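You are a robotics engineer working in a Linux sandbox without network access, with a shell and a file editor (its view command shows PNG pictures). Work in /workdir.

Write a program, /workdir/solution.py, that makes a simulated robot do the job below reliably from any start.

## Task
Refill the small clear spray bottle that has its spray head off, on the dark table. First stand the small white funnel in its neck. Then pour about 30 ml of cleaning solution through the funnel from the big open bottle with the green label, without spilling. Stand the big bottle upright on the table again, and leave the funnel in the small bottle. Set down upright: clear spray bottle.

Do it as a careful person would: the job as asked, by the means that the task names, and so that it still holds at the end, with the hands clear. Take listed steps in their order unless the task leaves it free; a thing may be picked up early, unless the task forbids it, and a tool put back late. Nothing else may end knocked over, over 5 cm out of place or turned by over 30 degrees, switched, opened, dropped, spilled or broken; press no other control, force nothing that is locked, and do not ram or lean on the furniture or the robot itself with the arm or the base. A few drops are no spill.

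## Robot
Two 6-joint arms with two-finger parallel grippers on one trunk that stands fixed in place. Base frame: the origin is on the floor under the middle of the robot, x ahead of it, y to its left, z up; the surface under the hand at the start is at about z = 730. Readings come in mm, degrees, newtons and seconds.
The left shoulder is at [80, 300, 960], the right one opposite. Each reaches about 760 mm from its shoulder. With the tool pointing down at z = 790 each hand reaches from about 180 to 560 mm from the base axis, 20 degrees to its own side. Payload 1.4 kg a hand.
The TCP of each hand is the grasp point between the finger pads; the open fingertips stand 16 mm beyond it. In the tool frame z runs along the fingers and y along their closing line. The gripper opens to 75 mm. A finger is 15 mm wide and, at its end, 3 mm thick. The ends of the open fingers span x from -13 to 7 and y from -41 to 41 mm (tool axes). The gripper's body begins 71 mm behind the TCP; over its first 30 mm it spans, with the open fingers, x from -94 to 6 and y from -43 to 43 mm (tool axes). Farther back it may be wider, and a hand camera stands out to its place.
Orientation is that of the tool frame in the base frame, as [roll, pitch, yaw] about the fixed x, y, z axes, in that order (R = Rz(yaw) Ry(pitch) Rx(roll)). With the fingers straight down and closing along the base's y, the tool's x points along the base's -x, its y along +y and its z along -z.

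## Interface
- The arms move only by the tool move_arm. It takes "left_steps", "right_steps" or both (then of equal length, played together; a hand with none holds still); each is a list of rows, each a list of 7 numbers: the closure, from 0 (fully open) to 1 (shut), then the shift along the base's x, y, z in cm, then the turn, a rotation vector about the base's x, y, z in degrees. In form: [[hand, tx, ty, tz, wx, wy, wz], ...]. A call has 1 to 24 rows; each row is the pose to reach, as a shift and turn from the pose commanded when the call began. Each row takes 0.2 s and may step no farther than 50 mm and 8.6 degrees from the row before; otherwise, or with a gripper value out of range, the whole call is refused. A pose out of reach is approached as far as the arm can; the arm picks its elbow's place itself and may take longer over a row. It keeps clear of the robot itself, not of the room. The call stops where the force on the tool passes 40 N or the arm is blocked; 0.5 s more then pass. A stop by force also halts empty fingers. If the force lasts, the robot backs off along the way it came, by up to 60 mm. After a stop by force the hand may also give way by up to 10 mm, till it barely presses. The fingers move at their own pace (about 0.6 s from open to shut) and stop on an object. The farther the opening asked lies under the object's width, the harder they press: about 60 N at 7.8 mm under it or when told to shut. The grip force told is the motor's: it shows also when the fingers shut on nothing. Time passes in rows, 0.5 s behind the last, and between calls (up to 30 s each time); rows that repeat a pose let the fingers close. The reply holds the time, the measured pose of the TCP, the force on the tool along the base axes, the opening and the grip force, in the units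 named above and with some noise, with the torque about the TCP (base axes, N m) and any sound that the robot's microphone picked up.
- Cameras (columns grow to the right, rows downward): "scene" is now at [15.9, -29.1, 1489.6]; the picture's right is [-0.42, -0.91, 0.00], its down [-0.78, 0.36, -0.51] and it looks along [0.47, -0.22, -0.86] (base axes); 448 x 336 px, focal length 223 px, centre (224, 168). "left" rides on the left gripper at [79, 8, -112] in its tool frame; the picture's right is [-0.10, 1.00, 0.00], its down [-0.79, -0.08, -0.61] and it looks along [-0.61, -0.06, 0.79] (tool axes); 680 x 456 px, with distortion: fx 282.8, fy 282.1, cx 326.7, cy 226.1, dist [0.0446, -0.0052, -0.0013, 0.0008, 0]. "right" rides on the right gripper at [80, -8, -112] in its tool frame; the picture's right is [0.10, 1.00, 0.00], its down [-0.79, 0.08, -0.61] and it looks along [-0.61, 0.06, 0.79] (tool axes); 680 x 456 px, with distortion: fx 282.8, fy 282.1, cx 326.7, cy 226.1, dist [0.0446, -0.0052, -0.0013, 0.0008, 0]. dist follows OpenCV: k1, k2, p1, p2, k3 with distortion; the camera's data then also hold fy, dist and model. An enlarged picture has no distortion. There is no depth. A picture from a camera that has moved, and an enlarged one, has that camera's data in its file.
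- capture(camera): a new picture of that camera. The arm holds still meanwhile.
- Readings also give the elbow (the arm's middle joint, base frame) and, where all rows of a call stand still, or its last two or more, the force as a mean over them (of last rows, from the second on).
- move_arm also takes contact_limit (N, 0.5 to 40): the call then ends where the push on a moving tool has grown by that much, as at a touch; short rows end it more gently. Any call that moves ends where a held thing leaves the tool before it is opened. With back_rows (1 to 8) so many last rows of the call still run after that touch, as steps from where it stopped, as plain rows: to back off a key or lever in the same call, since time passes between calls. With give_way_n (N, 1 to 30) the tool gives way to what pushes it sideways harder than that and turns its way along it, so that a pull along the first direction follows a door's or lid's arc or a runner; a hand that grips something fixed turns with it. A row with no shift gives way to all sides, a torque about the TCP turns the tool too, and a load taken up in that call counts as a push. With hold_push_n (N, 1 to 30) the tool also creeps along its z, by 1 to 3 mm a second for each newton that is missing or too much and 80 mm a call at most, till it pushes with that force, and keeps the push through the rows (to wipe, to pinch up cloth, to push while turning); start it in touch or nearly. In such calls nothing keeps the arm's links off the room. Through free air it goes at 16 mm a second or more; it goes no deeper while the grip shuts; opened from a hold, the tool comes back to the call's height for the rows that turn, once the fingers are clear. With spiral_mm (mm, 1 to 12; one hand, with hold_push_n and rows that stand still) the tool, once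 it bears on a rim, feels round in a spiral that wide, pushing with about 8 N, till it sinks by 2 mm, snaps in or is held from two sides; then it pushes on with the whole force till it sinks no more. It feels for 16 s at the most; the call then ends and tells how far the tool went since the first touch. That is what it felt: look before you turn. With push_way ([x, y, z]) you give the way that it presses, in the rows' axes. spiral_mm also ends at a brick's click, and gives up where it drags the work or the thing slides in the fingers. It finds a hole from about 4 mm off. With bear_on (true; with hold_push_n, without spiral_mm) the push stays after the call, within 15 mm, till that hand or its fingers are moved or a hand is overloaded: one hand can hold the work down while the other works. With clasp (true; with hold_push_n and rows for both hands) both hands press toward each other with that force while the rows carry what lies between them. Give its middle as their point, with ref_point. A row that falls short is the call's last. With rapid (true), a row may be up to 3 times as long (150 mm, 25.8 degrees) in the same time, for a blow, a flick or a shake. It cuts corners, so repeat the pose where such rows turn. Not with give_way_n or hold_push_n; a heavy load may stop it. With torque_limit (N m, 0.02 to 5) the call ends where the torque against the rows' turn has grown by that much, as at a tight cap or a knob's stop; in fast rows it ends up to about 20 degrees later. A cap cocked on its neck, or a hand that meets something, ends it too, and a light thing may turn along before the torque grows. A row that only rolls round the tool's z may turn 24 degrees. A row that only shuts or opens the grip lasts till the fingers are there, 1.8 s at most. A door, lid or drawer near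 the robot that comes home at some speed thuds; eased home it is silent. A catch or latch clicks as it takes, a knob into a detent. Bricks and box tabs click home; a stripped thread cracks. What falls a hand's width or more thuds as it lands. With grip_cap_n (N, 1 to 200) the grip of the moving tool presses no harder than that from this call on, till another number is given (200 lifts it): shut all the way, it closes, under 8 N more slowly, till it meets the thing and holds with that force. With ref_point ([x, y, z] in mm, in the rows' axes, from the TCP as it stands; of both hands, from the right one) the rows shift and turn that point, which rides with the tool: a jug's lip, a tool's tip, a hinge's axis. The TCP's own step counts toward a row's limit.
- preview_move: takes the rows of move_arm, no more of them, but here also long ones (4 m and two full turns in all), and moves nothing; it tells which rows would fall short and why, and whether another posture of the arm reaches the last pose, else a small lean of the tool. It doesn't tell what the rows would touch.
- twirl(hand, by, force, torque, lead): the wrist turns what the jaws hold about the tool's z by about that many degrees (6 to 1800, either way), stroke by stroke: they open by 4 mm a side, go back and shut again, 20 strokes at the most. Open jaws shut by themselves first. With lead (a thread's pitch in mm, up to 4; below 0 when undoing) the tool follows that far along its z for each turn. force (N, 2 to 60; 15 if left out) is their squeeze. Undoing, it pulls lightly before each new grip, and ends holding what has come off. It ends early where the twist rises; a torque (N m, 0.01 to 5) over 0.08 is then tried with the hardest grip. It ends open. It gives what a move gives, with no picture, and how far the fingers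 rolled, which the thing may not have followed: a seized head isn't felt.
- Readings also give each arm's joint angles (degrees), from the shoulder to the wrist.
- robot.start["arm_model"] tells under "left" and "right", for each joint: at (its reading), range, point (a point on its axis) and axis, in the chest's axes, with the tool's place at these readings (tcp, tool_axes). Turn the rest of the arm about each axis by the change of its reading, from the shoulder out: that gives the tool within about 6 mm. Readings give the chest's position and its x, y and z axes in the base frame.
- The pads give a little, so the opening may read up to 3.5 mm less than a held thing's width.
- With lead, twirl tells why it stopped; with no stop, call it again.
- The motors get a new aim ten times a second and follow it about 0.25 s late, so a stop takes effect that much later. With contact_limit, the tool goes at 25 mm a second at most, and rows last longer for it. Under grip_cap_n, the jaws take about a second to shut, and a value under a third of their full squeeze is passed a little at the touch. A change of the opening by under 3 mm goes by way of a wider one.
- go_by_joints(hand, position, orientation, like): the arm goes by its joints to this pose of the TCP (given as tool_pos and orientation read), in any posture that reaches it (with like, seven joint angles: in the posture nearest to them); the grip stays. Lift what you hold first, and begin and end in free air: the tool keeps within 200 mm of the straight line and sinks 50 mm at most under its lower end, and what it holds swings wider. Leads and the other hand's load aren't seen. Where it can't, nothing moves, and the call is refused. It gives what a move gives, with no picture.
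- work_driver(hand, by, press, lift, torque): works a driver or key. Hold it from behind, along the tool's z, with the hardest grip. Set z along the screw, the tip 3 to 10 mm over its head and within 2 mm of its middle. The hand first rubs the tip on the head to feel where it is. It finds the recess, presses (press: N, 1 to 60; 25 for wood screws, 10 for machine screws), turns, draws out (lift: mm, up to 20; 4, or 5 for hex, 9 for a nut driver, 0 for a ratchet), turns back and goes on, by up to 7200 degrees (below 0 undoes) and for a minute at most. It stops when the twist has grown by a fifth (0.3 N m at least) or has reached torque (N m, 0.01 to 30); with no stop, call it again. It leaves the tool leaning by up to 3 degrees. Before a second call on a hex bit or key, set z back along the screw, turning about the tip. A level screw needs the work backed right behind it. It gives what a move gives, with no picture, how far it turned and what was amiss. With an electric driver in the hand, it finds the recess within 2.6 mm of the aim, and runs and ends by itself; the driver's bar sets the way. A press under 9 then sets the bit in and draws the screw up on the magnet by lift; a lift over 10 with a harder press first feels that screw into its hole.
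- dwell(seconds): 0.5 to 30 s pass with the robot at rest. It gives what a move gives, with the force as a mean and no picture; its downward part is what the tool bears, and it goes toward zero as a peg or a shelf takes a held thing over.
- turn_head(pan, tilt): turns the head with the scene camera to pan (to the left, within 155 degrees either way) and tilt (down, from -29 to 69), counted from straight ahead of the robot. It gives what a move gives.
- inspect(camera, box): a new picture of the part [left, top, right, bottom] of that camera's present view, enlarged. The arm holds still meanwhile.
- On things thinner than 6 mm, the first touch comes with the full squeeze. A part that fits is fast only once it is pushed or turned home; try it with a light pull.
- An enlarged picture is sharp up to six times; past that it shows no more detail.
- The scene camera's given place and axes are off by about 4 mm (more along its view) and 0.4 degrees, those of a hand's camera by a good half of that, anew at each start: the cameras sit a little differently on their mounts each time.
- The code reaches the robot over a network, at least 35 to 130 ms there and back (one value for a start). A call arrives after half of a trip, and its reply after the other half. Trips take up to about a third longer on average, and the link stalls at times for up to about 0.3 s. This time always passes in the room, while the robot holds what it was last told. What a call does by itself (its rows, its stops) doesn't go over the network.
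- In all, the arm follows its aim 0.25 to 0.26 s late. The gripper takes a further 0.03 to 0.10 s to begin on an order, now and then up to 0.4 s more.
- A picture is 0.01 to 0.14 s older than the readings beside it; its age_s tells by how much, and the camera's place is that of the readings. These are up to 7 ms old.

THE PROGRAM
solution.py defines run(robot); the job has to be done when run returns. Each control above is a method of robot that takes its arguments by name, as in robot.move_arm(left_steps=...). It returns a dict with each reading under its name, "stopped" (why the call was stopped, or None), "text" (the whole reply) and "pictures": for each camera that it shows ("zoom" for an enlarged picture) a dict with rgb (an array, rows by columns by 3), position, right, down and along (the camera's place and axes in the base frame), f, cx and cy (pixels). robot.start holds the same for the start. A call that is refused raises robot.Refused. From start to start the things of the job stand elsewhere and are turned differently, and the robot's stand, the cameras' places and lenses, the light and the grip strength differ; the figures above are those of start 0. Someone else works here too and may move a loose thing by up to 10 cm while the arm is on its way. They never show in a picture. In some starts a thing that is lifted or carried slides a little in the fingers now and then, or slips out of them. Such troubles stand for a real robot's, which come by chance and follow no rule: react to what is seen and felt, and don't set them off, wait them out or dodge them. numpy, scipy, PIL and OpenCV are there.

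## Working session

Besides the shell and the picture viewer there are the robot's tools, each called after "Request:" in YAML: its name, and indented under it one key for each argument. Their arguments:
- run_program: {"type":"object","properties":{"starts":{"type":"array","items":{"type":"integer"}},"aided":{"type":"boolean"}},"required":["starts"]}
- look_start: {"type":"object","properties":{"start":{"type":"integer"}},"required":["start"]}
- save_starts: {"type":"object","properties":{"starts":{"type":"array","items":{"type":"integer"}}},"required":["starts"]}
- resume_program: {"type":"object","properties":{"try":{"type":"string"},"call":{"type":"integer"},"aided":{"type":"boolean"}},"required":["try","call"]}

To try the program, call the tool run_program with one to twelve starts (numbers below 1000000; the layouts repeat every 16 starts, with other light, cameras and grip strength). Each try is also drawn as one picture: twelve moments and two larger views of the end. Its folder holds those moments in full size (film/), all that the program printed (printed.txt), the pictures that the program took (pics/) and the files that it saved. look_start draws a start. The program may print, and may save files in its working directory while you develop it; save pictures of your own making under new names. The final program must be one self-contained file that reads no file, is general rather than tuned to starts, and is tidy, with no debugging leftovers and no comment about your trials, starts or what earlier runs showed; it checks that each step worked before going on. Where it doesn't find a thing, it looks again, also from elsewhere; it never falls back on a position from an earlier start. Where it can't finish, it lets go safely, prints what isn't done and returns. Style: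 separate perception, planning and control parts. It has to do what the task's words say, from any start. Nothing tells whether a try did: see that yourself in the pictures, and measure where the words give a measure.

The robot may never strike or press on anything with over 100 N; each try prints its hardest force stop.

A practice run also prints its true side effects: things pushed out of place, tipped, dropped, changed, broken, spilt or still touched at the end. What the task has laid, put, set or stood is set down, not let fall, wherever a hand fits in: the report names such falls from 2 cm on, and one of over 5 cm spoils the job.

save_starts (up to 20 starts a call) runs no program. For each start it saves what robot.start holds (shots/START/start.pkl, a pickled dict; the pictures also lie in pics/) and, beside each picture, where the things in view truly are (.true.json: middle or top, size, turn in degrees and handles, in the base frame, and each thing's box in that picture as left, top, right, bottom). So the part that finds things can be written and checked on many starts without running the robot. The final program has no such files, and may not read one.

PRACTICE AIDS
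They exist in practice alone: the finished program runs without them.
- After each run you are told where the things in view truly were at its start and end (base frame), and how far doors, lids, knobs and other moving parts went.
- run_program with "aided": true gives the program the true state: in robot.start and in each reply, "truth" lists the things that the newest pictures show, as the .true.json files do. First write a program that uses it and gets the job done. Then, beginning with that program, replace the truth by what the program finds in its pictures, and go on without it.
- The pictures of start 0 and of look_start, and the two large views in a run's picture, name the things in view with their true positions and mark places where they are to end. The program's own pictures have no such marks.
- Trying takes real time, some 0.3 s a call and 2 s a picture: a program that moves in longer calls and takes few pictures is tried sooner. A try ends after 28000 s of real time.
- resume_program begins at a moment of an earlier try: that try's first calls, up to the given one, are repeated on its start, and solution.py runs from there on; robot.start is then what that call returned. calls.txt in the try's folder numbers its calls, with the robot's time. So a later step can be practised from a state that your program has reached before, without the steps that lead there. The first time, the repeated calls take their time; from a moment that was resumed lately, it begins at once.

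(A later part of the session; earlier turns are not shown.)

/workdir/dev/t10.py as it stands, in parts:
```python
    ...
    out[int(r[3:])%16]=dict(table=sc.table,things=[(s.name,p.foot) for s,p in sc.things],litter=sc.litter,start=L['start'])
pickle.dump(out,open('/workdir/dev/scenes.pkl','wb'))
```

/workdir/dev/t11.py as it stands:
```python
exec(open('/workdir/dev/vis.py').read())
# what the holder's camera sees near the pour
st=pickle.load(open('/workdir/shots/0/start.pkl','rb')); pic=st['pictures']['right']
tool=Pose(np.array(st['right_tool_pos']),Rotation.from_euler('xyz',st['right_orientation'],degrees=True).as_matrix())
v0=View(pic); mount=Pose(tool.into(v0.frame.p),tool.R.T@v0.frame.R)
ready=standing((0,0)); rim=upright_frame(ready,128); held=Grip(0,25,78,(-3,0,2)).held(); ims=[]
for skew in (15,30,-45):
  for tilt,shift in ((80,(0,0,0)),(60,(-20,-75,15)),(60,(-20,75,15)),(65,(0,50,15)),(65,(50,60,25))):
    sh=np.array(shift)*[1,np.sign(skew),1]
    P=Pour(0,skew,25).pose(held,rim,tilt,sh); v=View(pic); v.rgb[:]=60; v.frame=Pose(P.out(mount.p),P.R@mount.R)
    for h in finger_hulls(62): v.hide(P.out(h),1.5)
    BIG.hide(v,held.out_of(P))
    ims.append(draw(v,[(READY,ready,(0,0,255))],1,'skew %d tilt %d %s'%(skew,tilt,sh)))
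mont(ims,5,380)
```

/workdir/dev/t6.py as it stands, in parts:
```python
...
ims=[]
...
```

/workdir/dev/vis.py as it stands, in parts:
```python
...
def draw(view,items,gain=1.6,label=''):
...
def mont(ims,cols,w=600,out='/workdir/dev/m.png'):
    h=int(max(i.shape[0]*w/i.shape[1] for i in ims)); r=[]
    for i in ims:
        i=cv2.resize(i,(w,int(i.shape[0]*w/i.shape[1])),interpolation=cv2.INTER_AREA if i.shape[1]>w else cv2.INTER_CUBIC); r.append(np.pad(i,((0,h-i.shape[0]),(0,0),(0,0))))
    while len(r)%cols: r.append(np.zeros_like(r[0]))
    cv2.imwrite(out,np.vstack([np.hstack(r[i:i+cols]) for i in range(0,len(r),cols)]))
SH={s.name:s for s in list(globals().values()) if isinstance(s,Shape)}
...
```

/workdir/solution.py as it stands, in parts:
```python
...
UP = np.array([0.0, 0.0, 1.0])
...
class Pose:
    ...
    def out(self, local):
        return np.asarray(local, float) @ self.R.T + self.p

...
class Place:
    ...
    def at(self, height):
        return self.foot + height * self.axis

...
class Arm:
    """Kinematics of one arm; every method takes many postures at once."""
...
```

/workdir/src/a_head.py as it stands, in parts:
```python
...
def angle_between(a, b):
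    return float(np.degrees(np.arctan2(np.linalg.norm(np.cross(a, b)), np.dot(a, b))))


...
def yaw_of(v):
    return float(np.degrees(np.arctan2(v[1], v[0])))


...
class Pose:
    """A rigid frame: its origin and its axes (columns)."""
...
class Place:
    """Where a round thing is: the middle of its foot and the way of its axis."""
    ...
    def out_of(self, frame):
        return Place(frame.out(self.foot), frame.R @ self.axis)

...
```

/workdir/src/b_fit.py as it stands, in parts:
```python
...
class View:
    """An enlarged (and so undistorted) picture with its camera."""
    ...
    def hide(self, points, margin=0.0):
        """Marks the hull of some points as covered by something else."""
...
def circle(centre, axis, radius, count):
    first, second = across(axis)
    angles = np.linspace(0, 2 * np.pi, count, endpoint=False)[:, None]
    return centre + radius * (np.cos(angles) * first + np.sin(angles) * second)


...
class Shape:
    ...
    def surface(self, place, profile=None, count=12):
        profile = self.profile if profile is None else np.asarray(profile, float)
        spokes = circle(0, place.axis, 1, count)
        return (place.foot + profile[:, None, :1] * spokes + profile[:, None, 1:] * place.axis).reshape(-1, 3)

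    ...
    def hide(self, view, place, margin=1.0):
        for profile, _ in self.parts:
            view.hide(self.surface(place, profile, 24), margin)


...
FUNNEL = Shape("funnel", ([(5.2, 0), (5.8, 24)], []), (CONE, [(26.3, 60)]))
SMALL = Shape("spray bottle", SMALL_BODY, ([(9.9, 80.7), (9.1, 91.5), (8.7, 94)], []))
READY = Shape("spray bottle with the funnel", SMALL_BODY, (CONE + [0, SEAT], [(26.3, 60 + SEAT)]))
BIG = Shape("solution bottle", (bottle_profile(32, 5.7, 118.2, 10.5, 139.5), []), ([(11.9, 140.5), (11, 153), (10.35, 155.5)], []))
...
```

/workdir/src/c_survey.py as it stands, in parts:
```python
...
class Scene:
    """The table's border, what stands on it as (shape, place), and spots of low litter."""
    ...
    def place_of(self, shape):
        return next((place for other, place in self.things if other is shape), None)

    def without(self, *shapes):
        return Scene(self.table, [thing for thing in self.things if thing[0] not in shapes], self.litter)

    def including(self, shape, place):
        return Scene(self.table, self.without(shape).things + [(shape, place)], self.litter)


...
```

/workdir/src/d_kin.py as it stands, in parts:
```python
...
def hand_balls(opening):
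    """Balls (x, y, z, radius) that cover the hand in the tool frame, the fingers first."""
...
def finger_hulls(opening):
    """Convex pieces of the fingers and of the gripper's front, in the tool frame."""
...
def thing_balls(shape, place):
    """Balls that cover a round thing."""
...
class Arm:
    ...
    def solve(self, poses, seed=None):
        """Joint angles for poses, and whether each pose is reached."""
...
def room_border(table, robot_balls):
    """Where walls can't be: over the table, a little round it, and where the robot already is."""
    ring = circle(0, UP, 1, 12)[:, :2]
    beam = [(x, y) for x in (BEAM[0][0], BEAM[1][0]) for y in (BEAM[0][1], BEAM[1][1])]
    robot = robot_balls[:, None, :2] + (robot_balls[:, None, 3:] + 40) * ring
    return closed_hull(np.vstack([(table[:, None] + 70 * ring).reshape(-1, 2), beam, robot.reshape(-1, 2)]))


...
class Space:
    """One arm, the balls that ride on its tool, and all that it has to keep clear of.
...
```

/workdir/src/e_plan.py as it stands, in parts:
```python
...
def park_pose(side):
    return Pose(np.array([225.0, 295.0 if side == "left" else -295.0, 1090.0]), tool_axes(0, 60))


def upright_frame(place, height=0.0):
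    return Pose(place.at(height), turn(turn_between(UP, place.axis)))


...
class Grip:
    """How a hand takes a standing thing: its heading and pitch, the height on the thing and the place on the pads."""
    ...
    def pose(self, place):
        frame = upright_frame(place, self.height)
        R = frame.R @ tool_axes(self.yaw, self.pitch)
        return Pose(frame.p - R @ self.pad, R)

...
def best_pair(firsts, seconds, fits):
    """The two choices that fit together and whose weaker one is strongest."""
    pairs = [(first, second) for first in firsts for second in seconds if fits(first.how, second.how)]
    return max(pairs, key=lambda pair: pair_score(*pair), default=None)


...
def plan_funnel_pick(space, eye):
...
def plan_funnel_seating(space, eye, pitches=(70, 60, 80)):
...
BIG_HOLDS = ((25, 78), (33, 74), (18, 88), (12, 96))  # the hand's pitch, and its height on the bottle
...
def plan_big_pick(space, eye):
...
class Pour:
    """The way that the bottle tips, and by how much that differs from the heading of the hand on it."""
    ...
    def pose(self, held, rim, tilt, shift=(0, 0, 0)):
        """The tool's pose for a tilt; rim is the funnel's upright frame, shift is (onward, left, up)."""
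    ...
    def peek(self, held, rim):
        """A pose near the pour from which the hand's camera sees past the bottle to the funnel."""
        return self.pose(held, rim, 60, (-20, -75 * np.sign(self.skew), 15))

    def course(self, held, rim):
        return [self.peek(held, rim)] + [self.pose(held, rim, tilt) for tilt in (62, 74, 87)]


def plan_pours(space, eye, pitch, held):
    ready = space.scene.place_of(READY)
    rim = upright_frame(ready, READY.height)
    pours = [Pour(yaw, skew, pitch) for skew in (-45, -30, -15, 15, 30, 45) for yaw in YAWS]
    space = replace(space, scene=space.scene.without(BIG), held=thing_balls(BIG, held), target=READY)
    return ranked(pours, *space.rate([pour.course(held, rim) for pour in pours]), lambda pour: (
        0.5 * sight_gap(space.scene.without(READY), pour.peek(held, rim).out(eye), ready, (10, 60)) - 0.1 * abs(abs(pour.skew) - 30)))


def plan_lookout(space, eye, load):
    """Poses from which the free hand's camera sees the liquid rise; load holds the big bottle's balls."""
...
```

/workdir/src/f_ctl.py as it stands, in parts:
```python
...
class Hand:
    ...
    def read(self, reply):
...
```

View /workdir/dev/m.png

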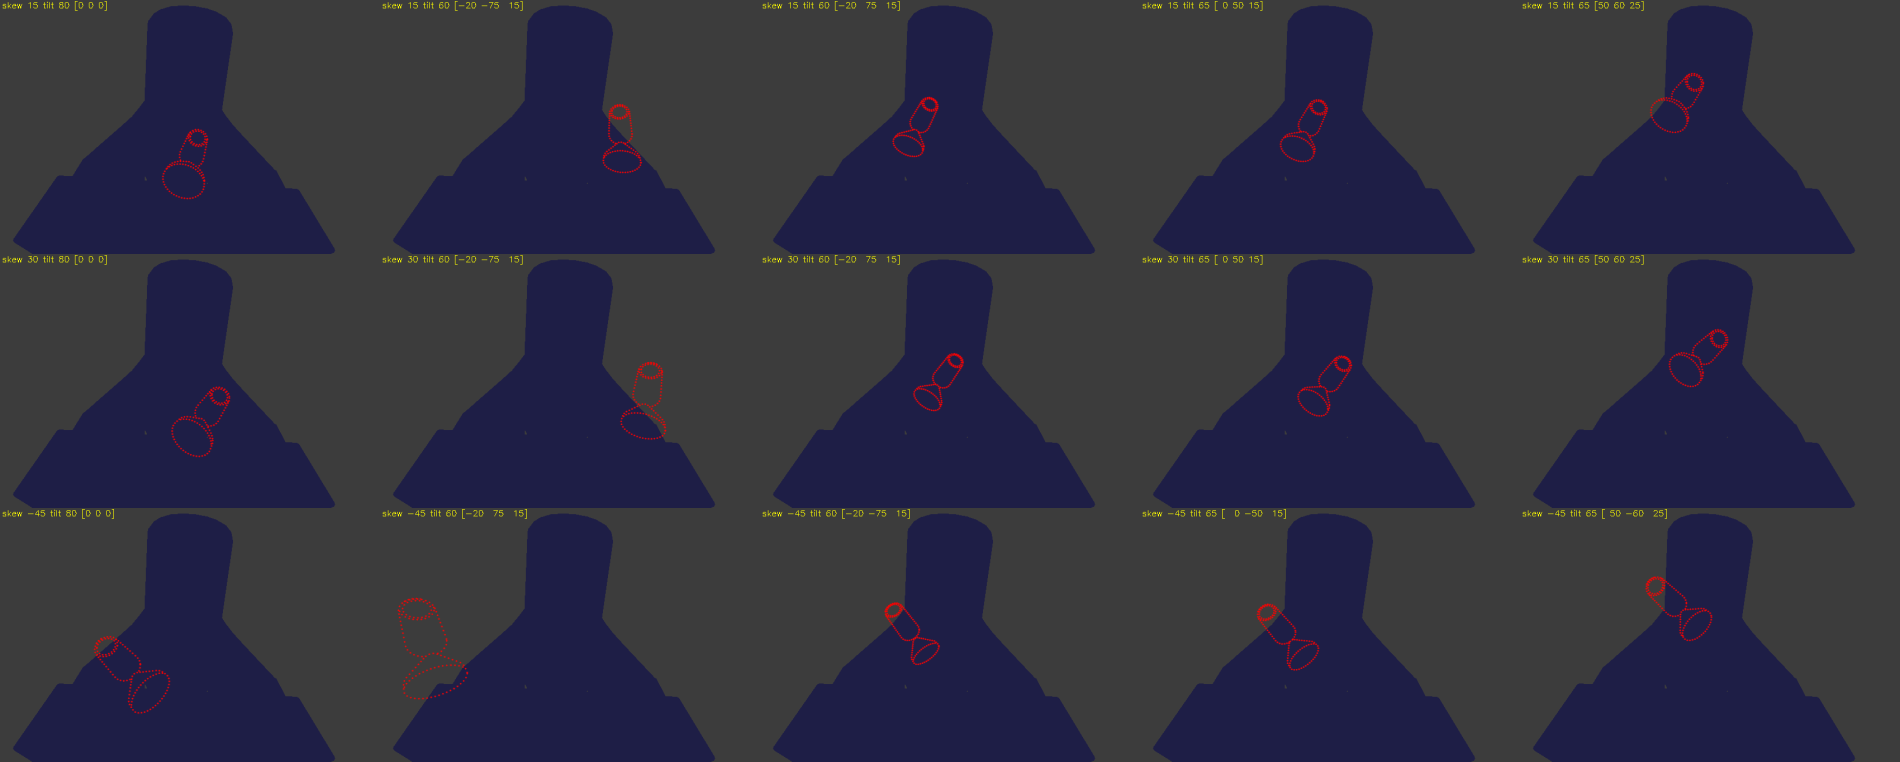

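```bash
cd /workdir; python3 - <<'E'
s=open('src/e_plan.py').read()
s=s.replace("return self.pose(held, rim, 60, (-20, -75 * np.sign(self.skew), 15))","return self.pose(held, rim, 64, (45, 1.3 * self.skew - 118 * np.sign(self.skew), 28))")
s=s.replace("for tilt in (62, 74, 87)]","for tilt in (64, 74, 87)]")
open('src/e_plan.py','w').write(s)
s=open('dev/t11.py').read()
s=s[:s.index('for skew in')]+'''for pitch,H in BIG_HOLDS[:3]:
  held=Grip(0,pitch,H,(-3,0,2)).held()
  for skew in (15,30,45,-15,-30):
    P=Pour(0,skew,25).peek(held,rim); v=View(pic); v.rgb[:]=60; v.frame=Pose(P.out(mount.p),P.R@mount.R)
    for h in finger_hulls(62): v.hide(P.out(h),1.5)
    BIG.hide(v,held.out_of(P))
    ims.append(draw(v,[(READY,ready,(0,0,255))],1,'skew %d pitch %d'%(skew,pitch)))
mont(ims,5,380)
import itertools
for t in (55,64,70,74,80,86):
    b=held.out_of(Pour(0,30,25).pose(held,rim,t)); pts=BIG.surface(b,np.array([(np.interp(h,BIG.profile[:,1],BIG.profile[:,0]),h) for h in np.arange(80,156,1.)]),72)
    print(t,cKDTree(pts).query(circle(rim.p,UP,26.3,72))[0].min(), BIG.surface(b,count=36)[:,2].min())
'''
open('dev/t11.py','w').write(s)
E
python3 dev/t11.py
cat > dev/t12.py <<'E'
exec(open('/workdir/dev/vis.py').read())
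SC=pickle.load(open('/workdir/dev/scenes.pkl','rb')); EYE={'left':np.array([79,8,-112.]),'right':np.array([80,-8,-112.])}
def setup(n):
    d=SC[n]; sc=Scene(d['table'],[(SH[a],Place(b,UP)) for a,b in d['things']],d['litter'])
    arms={s:Arm(d['start'],s) for s in EYE}; park={s:arms[s].solve([park_pose(s)])[0] for s in EYE}
    body={s:arms[s].body(park[s],hand_balls(75)) for s in EYE}; room=room_border(sc.table,np.vstack(list(body.values())))
    return sc,{s:Space(arms[s],sc,room,body['left' if s=='right' else 'right'],hand_balls(75)) for s in EYE},park
def g(c): return '%.0f(y%.0f p%.0f%s)'%(c.score,c.how.yaw,c.how.pitch,' k%d'%c.how.skew if hasattr(c.how,'skew') else '')
if __name__=='__main__':
  for n in [int(a) for a in sys.argv[1:]] or sorted(SC):
    sc,sp,park=setup(n); t0=time.time(); print('==',n,sc.place_of(SMALL).foot[:2])
    for s in EYE:
        a,b=plan_funnel_pick(sp[s],EYE[s]),plan_funnel_seating(sp[s],EYE[s]); p=best_pair(a,b,lambda x,y:x.pitch==y.pitch)
        if p: print('  funnel',s,g(p[0]),g(p[1]),len(a),len(b))
    sc2=sc.without(FUNNEL,SMALL).including(READY,sc.place_of(SMALL))
    for s in EYE:
        S=replace(sp[s],scene=sc2); a=plan_big_pick(S,EYE[s]); o='left' if s=='right' else 'right'
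        for pitch,H in BIG_HOLDS:
            aa=[c for c in a if c.how.pitch==pitch]
            if not aa: continue
            held=aa[0].how.held(); b=plan_pours(replace(S,hand=hand_balls(62)),EYE[s],pitch,held); out=[]
            for c in b[:3]:
                course=c.how.course(held,upright_frame(sc2.place_of(READY),128)); q=S.arm.solve(course)[0]
                load=np.vstack([thing_balls(BIG,held.out_of(P)) for P in course[2:]])
                l=plan_lookout(replace(sp[o],scene=sc2,other_arm=S.arm.body(q,hand_balls(62))),EYE[o],load)
                e=l[0].how[2]-sc2.place_of(READY).at(40) if l else None
                out.append(g(c)+(' L%.0f az%.0f el%.0f d%.0f'%(l[0].score,yaw_of(e),90-angle_between(e,UP),np.linalg.norm(e)) if l else ' no'))
            print('  big',s,g(aa[0]),len(b),' | '.join(out))
    print('  %.0fs'%(time.time()-t0),flush=True)
E
export OMP_NUM_THREADS=1; python3 dev/t12.py 0 1 2 3 4 5 6 > /tmp/a.out 2>&1 & python3 dev/t12.py 7 8 9 10 11 12 14 15 > /tmp/b.out 2>&1; wait; cat /tmp/a.out /tmp/b.out
```

```text
55 40.321179307936895 833.4403281382487
64 20.68346648968199 825.3518085238347
70 10.154575315729021 823.3519172185246
74 4.210049565422814 822.7621035558377
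80 6.754068564651414 836.5906555204301
86 9.072347383328877 850.7530967475178
== 0 [314.17 -72.84]
  funnel left 20(y-30 p60) 24(y-45 p60) 21 40
  funnel right 27(y30 p70) 28(y45 p70) 36 44
  big left 22(y-38 p25) 21 26(y-105 p25 k-15) L31 az-90 el20 d270 | 22(y-90 p25 k-30) L27 az-90 el20 d270 | 22(y-105 p25 k-30) L26 az-90 el20 d270
  big left 26(y-38 p33) 11 19(y-165 p33 k-15) no | 11(y-90 p33 k-30) no | 11(y-105 p33 k-30) no
  big left 12(y-38 p18) 23 28(y-150 p18 k-30) L24 az-105 el20 d270 | 28(y-135 p18 k-30) L32 az-105 el20 d270 | 28(y-120 p18 k-30) L33 az-105 el20 d270
  big left 4(y-38 p12) 26 28(y-150 p12 k-30) L31 az-105 el20 d270 | 28(y-135 p12 k-30) L33 az-105 el20 d270 | 28(y-120 p12 k-30) L33 az-105 el20 d270
  big right 20(y-15 p25) 24 26(y-60 p25 k-15) L28 az75 el20 d420 | 26(y60 p25 k15) L31 az60 el20 d340 | 22(y60 p25 k30) L31 az60 el20 d340
  big right 24(y-15 p33) 16 20(y-60 p33 k-15) L28 az75 el20 d420 | 19(y60 p33 k15) L31 az60 el20 d340 | 19(y105 p33 k15) L29 az60 el20 d340
  big right 11(y-8 p18) 24 28(y-60 p18 k-30) L31 az60 el20 d340 | 28(y60 p18 k30) L31 az60 el20 d340 | 26(y-60 p18 k-15) L28 az75 el20 d420
  big right 3(y0 p12) 25 28(y-60 p12 k-30) L31 az60 el20 d340 | 28(y60 p12 k30) L31 az60 el20 d340 | 26(y60 p12 k15) L32 az60 el20 d270
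  22s
== 1 [ 407.8  -238.87]
  funnel right 25(y105 p70) 28(y15 p70) 41 45
  big right 14(y45 p25) 60 26(y-90 p25 k-15) L24 az135 el28 d420 | 26(y-75 p25 k-15) L26 az75 el20 d420 | 26(y-60 p25 k-15) L28 az75 el20 d420
  big right 16(y45 p33) 36 20(y-15 p33 k-15) L28 az105 el20 d420 | 20(y45 p33 k15) L30 az120 el20 d270 | 20(y-30 p33 k-15) L28 az105 el20 d420
  big right 10(y45 p18) 63 28(y-90 p18 k-30) L22 az150 el28 d420 | 28(y-75 p18 k-30) L27 az75 el20 d340 | 28(y-60 p18 k-30) L29 az75 el20 d340
  big right 2(y45 p12) 63 28(y-90 p12 k-30) L21 az150 el28 d420 | 28(y-75 p12 k-30) L27 az75 el20 d340 | 28(y-60 p12 k-30) L29 az75 el20 d340
  8s
== 2 [424.62 -74.68]
  funnel left 28(y-60 p70) 28(y-45 p70) 28 14
  funnel right 28(y60 p70) 28(y30 p70) 28 43
  big right 11(y0 p25) 36 26(y-60 p25 k-15) L28 az75 el20 d420 | 26(y-45 p25 k-15) L28 az75 el20 d420 | 26(y-30 p25 k-15) L28 az75 el20 d420
  big right 12(y0 p18) 41 28(y-75 p18 k-30) L29 az75 el20 d340 | 28(y-60 p18 k-30) L32 az75 el20 d340 | 28(y-45 p18 k-30) L32 az75 el20 d340
  big right 4(y0 p12) 45 28(y-75 p12 k-30) L29 az75 el20 d340 | 28(y-60 p12 k-30) L32 az75 el20 d340 | 28(y-45 p12 k-30) L32 az75 el20 d340
  8s
== 3 [456.49   4.66]
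  funnel left 28(y-15 p70) 26(y15 p70) 41 20
  big left 22(y0 p25) 17 22(y0 p25 k30) L32 az-135 el20 d340 | 22(y15 p25 k30) L32 az-120 el20 d340 | 22(y45 p25 k30) no
  big left 26(y0 p33) 6 11(y45 p33 k30) no | 11(y30 p33 k30) L31 az-120 el20 d340 | 11(y60 p33 k30) L21 az-165 el28 d520
  big left 12(y0 p18) 21 28(y-135 p18 k-30) L33 az-150 el20 d270 | 28(y0 p18 k30) L32 az-135 el20 d340 | 28(y15 p18 k30) L32 az-120 el20 d340
  big left 3(y-22 p12) 24 28(y-135 p12 k-30) L33 az-135 el20 d270 | 28(y-15 p12 k30) L32 az-135 el20 d340 | 28(y0 p12 k30) L32 az-135 el20 d340
  big right 4(y52 p12) 16 28(y-15 p12 k-30) L24 az120 el20 d340 | 28(y0 p12 k-30) L24 az120 el20 d340 | 27(y15 p12 k-30) L24 az120 el20 d340
  12s
== 4 [ 489.64 -319.22]
  funnel right 28(y45 p70) 28(y0 p70) 45 42
  big right 12(y0 p18) 30 28(y-45 p18 k-30) L24 az90 el20 d340 | 28(y-30 p18 k-30) L25 az105 el28 d420 | 28(y15 p18 k30) L27 az120 el28 d420
  big right 4(y0 p12) 34 28(y-45 p12 k-30) L24 az90 el20 d340 | 28(y-30 p12 k-30) L25 az105 el28 d420 | 28(y-15 p12 k-30) L27 az120 el28 d420
  4s
== 5 [ 466.91 -342.05]
  funnel right 28(y15 p70) 14(y-30 p70) 41 32
  big right 21(y22 p25) 12 22(y15 p25 k30) L19 az135 el28 d520 | 16(y-30 p25 k-30) L3 az90 el20 d340 | 10(y-30 p25 k-15) L2 az90 el20 d420
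  big right 25(y22 p33) 4 8(y-30 p33 k-30) L3 az90 el20 d340 | 7(y30 p33 k30) L19 az135 el28 d520 | 6(y-45 p33 k-30) L3 az90 el20 d340
  big right 11(y15 p18) 16 24(y15 p18 k30) L19 az135 el28 d520 | 24(y-15 p18 k-15) L12 az135 el20 d520 | 24(y-15 p18 k-30) L12 az135 el20 d520
  big right 3(y15 p12) 23 28(y0 p12 k30) L17 az135 el28 d520 | 26(y0 p12 k-15) L19 az150 el20 d520 | 24(y15 p12 k30) L19 az135 el28 d520
  7s
== 6 [ 235.12 -208.02]
  funnel right 23(y60 p80) 23(y0 p80) 23 31
  big right 22(y15 p25) 0 
  big right 26(y15 p33) 4 13(y135 p33 k15) L27 az90 el28 d420 | 10(y90 p33 k15) L27 az90 el28 d420 | 9(y120 p33 k15) L27 az90 el28 d420
  big right 12(y8 p18) 0 
  big right 4(y8 p12) 0 
  5s
== 7 [407.57 -64.84]
  funnel left 27(y-75 p70) 28(y-45 p70) 25 19
  funnel right 27(y75 p70) 28(y30 p70) 26 44
  big right 21(y38 p25) 37 26(y-60 p25 k-15) L29 az90 el20 d420 | 26(y-45 p25 k-15) L30 az90 el20 d420 | 26(y-30 p25 k-15) L30 az90 el20 d420
  big right 25(y22 p33) 23 20(y75 p33 k15) L32 az75 el20 d340 | 20(y-15 p33 k-15) L30 az90 el20 d420 | 20(y90 p33 k15) L33 az135 el20 d270
  big right 11(y30 p18) 43 28(y-60 p18 k-30) L32 az75 el20 d340 | 28(y-45 p18 k-30) L32 az75 el20 d340 | 28(y-30 p18 k-30) L32 az75 el20 d340
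  big right 3(y30 p12) 47 28(y-60 p12 k-30) L32 az75 el20 d340 | 28(y-45 p12 k-30) L32 az75 el20 d340 | 28(y-30 p12 k-30) L32 az75 el20 d340
  11s
== 8 [418.26 -74.7 ]
  funnel left 27(y-75 p70) 28(y-45 p70) 24 16
  funnel right 27(y75 p70) 28(y30 p70) 22 43
  big right 22(y15 p25) 37 26(y-60 p25 k-15) L28 az75 el20 d420 | 26(y-45 p25 k-15) L29 az90 el20 d420 | 26(y-30 p25 k-15) L29 az90 el20 d420
  big right 26(y15 p33) 23 20(y75 p33 k15) L32 az75 el20 d340 | 20(y-15 p33 k-15) L29 az90 el20 d420 | 20(y-45 p33 k-15) L29 az90 el20 d420
  big right 12(y8 p18) 41 28(y-75 p18 k-30) L29 az75 el20 d340 | 28(y-60 p18 k-30) L32 az75 el20 d340 | 28(y-45 p18 k-30) L32 az75 el20 d340
  big right 3(y15 p12) 45 28(y-75 p12 k-30) L29 az75 el20 d340 | 28(y-60 p12 k-30) L32 az75 el20 d340 | 28(y-45 p12 k-30) L32 az75 el20 d340
  9s
== 9 [ 478.   -192.31]
  big right 22(y8 p25) 21 26(y-90 p25 k-15) L29 az135 el20 d340 | 26(y-75 p25 k-15) L27 az150 el28 d420 | 26(y-60 p25 k-15) L26 az90 el20 d420
  big right 26(y8 p33) 13 20(y-45 p33 k-15) L27 az90 el20 d420 | 20(y-60 p33 k-15) L27 az90 el20 d340 | 20(y-75 p33 k-15) L27 az150 el28 d420
  big right 12(y0 p18) 28 28(y-90 p18 k-30) L28 az135 el20 d520 | 28(y-75 p18 k-30) L24 az150 el28 d520 | 28(y-60 p18 k-30) L26 az90 el20 d340
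  big right 4(y0 p12) 31 28(y-90 p12 k-30) L28 az135 el20 d520 | 28(y-75 p12 k-30) L24 az135 el20 d520 | 28(y-60 p12 k-30) L26 az90 el20 d340
  8s
== 10 [ 535.61 -250.34]
  funnel right 24(y30 p60) 24(y0 p60) 7 34
  big right 11(y22 p25) 17 22(y-45 p25 k-30) L24 az90 el20 d340 | 22(y-30 p25 k-30) L24 az90 el20 d340 | 22(y-75 p25 k-30) L28 az150 el20 d520
  big right 19(y22 p33) 8 11(y-75 p33 k-30) L28 az150 el20 d520 | 11(y-45 p33 k-30) L24 az90 el20 d340 | 11(y-60 p33 k-30) L23 az150 el20 d520
  big right 5(y22 p18) 22 28(y-60 p18 k-30) L23 az150 el20 d520 | 28(y-45 p18 k-30) L24 az90 el20 d340 | 28(y-30 p18 k-30) L24 az90 el20 d340
  big right 1(y22 p12) 27 28(y-60 p12 k-30) L24 az150 el20 d520 | 28(y-45 p12 k-30) L24 az90 el20 d340 | 28(y-30 p12 k-30) L24 az90 el20 d340
  7s
== 11 [565.   -80.03]
  1s
== 12 [483.83  71.66]
  funnel left 28(y-15 p70) 28(y-30 p70) 45 31
  funnel right 24(y60 p60) 24(y45 p60) 3 5
  big left 22(y0 p25) 17 22(y15 p25 k30) L32 az-120 el20 d340 | 22(y30 p25 k30) L29 az-120 el20 d340 | 22(y45 p25 k30) L18 az180 el28 d520
  big left 26(y0 p33) 7 11(y15 p33 k30) L32 az-120 el20 d340 | 11(y60 p33 k30) L18 az180 el28 d520 | 11(y30 p33 k30) L31 az-120 el20 d340
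  big left 12(y0 p18) 18 28(y0 p18 k30) L32 az-135 el20 d340 | 28(y15 p18 k30) L32 az-120 el20 d340 | 28(y30 p18 k30) L29 az-120 el20 d340
  big left 3(y15 p12) 24 28(y0 p12 k30) L32 az-135 el20 d340 | 28(y15 p12 k30) L32 az-120 el20 d340 | 28(y30 p12 k30) L29 az-120 el20 d340
  8s
== 14 [ 511.57 -207.16]
  funnel right 26(y75 p70) 28(y15 p70) 42 38
  big right 21(y-22 p25) 23 23(y-30 p25 k-15) L26 az90 el20 d420 | 22(y-30 p25 k-30) L27 az90 el20 d340 | 22(y-45 p25 k-30) L27 az90 el20 d340
  big right 7(y15 p33) 9 11(y-30 p33 k-30) L27 az90 el20 d340 | 11(y-45 p33 k-30) L27 az90 el20 d340 | 11(y-75 p33 k-30) L28 az150 el20 d520
  big right 11(y-22 p18) 29 28(y-90 p18 k-30) L28 az150 el20 d520 | 28(y-75 p18 k-30) L28 az150 el20 d520 | 28(y-60 p18 k-30) L25 az90 el20 d340
  big right 3(y15 p12) 35 28(y-90 p12 k-30) L28 az150 el20 d520 | 28(y-75 p12 k-30) L28 az150 el20 d520 | 28(y-60 p12 k-30) L25 az90 el20 d340
  8s
== 15 [ 408.36 -369.04]
  funnel right 28(y15 p70) 28(y-15 p70) 42 36
  big right 21(y-30 p25) 30 26(y-105 p25 k-15) L21 az120 el20 d520 | 26(y-90 p25 k-15) L19 az135 el28 d520 | 26(y-75 p25 k-15) L-2 az75 el20 d520
  big right 12(y-15 p33) 18 20(y-45 p33 k-15) L23 az90 el20 d420 | 20(y-60 p33 k-15) L22 az90 el20 d340 | 20(y-75 p33 k-15) L-2 az75 el20 d520
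  big right 11(y-22 p18) 29 28(y-105 p18 k-30) L21 az120 el20 d520 | 28(y-90 p18 k-30) L18 az135 el28 d520 | 28(y-75 p18 k-30) L-2 az75 el20 d520
  big right 3(y-15 p12) 31 28(y-105 p12 k-30) L21 az120 el20 d520 | 28(y-90 p12 k-30) L17 az135 el28 d520 | 28(y-75 p12 k-30) L-2 az75 el20 d520
  7s
```

View /workdir/dev/m.png

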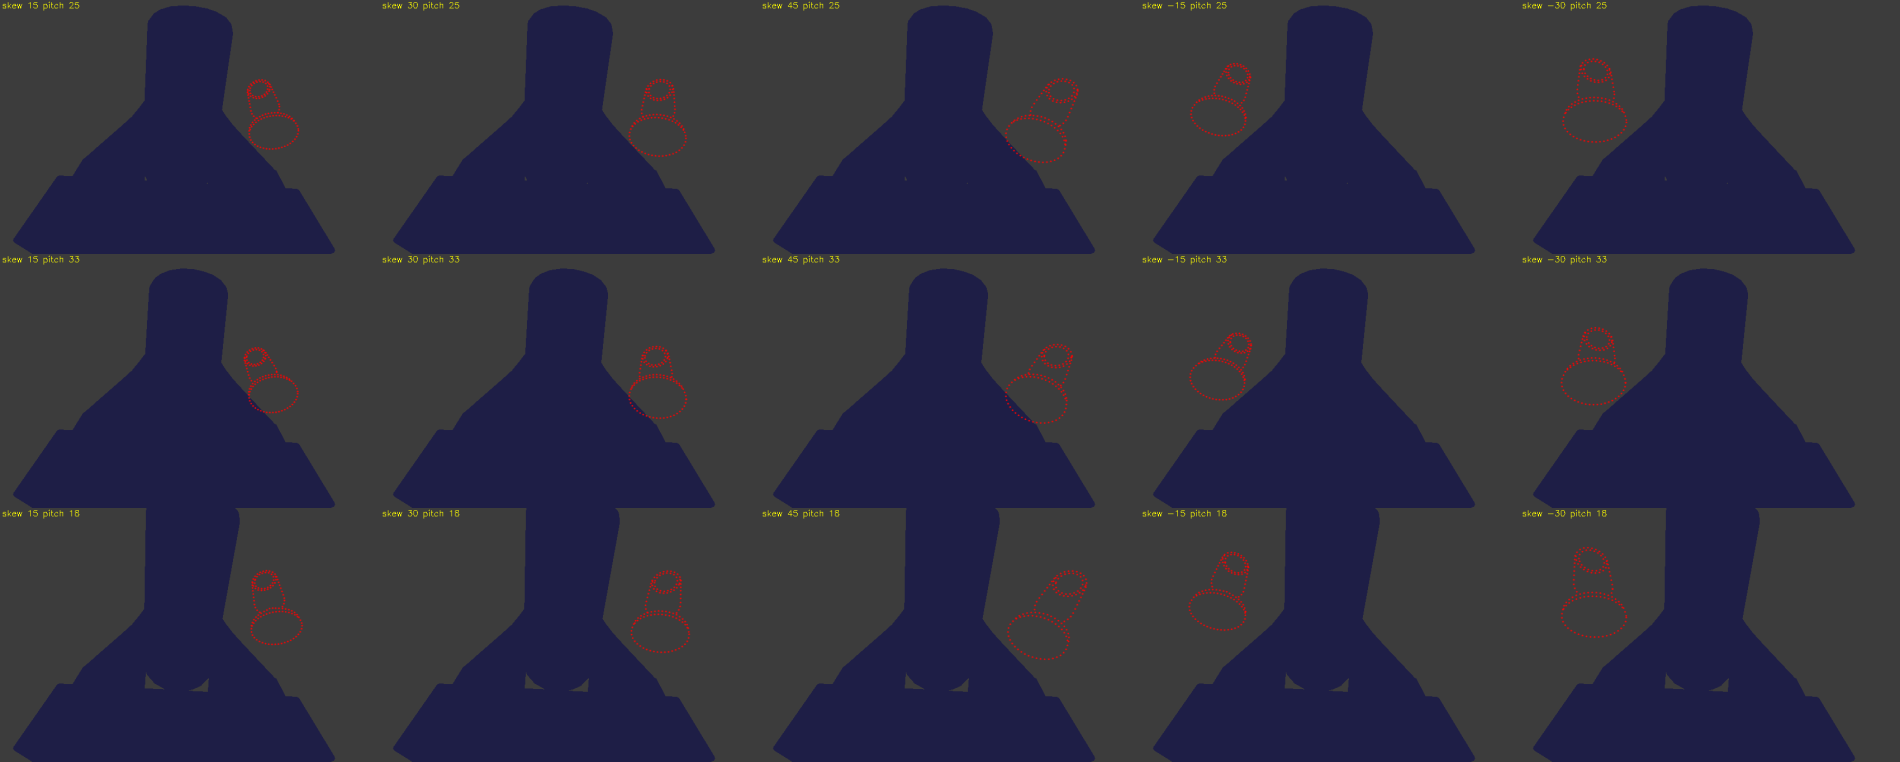

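```bash
cd /workdir && ls -la . src dev && wc -l src/*.py
```

```text
.:
total 80
drwxr-xr-x  9 agent agent  4096 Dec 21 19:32 .
drwxr-xr-x 22 root  root   4096 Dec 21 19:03 ..
drwxr-xr-x  2 agent agent  4096 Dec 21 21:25 __pycache__
drwxr-xr-x  2 agent agent  4096 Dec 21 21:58 dev
drwxr-xr-x  2 agent agent  4096 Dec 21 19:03 pics
drwxr-xr-x 30 agent agent  4096 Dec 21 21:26 runs
drwxr-xr-x 18 agent agent  4096 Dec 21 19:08 shots
-rw-r--r--  1 agent agent 40444 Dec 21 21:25 solution.py
drwxr-xr-x  2 agent agent  4096 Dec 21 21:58 src
drwxr-xr-x  3 agent agent  4096 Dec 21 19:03 start0

dev:
total 10200
drwxr-xr-x 2 agent agent    4096 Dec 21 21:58 .
drwxr-xr-x 9 agent agent    4096 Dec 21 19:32 ..
-rw-r--r-- 1 agent agent     825 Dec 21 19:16 a1.py
-rw-r--r-- 1 agent agent 2475125 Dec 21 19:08 all_left.png
-rw-r--r-- 1 agent agent 2357410 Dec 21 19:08 all_right.png
-rw-r--r-- 1 agent agent 3123649 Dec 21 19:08 all_scene.png
-rwxr-xr-x 1 agent agent     275 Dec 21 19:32 build.sh
-rw-r--r-- 1 agent agent    2687 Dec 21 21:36 cal.py
-rw-r--r-- 1 agent agent     771 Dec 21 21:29 ds.py
-rw-r--r-- 1 agent agent    1121 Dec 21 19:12 e1.py
-rw-r--r-- 1 agent agent    1426 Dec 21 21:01 e10.py
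-rw-r--r-- 1 agent agent     621 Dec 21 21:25 e11.py
-rw-r--r-- 1 agent agent    1319 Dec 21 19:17 e2.py
-rw-r--r-- 1 agent agent     582 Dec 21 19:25 e3.py
-rw-r--r-- 1 agent agent    2903 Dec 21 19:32 e4.py
-rw-r--r-- 1 agent agent    1527 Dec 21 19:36 e5.py
-rw-r--r-- 1 agent agent    4389 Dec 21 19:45 e6.py
-rw-r--r-- 1 agent agent    1461 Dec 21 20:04 e7.py
-rw-r--r-- 1 agent agent    1936 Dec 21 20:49 e8.py
-rw-r--r-- 1 agent agent     398 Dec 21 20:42 e9.py
-rw-r--r-- 1 agent agent    1316 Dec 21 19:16 kin.py
-rw-r--r-- 1 agent agent    2003 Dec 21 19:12 lib0.py
-rw-r--r-- 1 agent agent  141642 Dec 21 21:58 m.png
-rw-r--r-- 1 agent agent 2020423 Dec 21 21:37 m2.png
-rw-r--r-- 1 agent agent     674 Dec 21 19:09 mont.py
-rw-r--r-- 1 agent agent    1811 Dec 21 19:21 rect.py
-rw-r--r-- 1 agent agent     856 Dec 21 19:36 rows.py
-rw-r--r-- 1 agent agent  147895 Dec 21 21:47 scenes.pkl
-rw-r--r-- 1 agent agent     370 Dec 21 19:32 sf.py
-rw-r--r-- 1 agent agent     595 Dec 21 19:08 summ.py
-rw-r--r-- 1 agent agent     674 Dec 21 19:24 t1.py
-rw-r--r-- 1 agent agent     625 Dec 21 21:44 t10.py
-rw-r--r-- 1 agent agent    1161 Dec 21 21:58 t11.py
-rw-r--r-- 1 agent agent    2161 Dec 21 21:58 t12.py
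-rw-r--r-- 1 agent agent     311 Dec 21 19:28 t2.py
-rw-r--r-- 1 agent agent    2015 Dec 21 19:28 t3.py
-rw-r--r-- 1 agent agent     880 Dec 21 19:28 t4.py
-rw-r--r-- 1 agent agent    1330 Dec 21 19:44 t5.py
-rw-r--r-- 1 agent agent    1523 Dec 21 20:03 t6.py
-rw-r--r-- 1 agent agent     845 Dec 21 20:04 t7.py
-rw-r--r-- 1 agent agent    1474 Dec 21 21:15 t8.py
-rw-r--r-- 1 agent agent    1455 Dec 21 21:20 t9.py
-rw-r--r-- 1 agent agent    2564 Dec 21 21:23 tail.py
-rw-r--r-- 1 agent agent    2212 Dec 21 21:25 vis.py
-rw-r--r-- 1 agent agent    1666 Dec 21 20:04 x0.py

src:
total 72
drwxr-xr-x 2 agent agent  4096 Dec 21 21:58 .
drwxr-xr-x 9 agent agent  4096 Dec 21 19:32 ..
-rw-r--r-- 1 agent agent  2801 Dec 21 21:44 a_head.py
-rw-r--r-- 1 agent agent 15468 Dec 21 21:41 b_fit.py
-rw-r--r-- 1 agent agent  4789 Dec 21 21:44 c_survey.py
-rw-r--r-- 1 agent agent 10982 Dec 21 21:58 d_kin.py
-rw-r--r-- 1 agent agent  9690 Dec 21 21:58 e_plan.py
-rw-r--r-- 1 agent agent 10341 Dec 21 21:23 f_ctl.py
  100 src/a_head.py
  299 src/b_fit.py
   96 src/c_survey.py
  213 src/d_kin.py
  208 src/e_plan.py
  216 src/f_ctl.py
 1132 total
```

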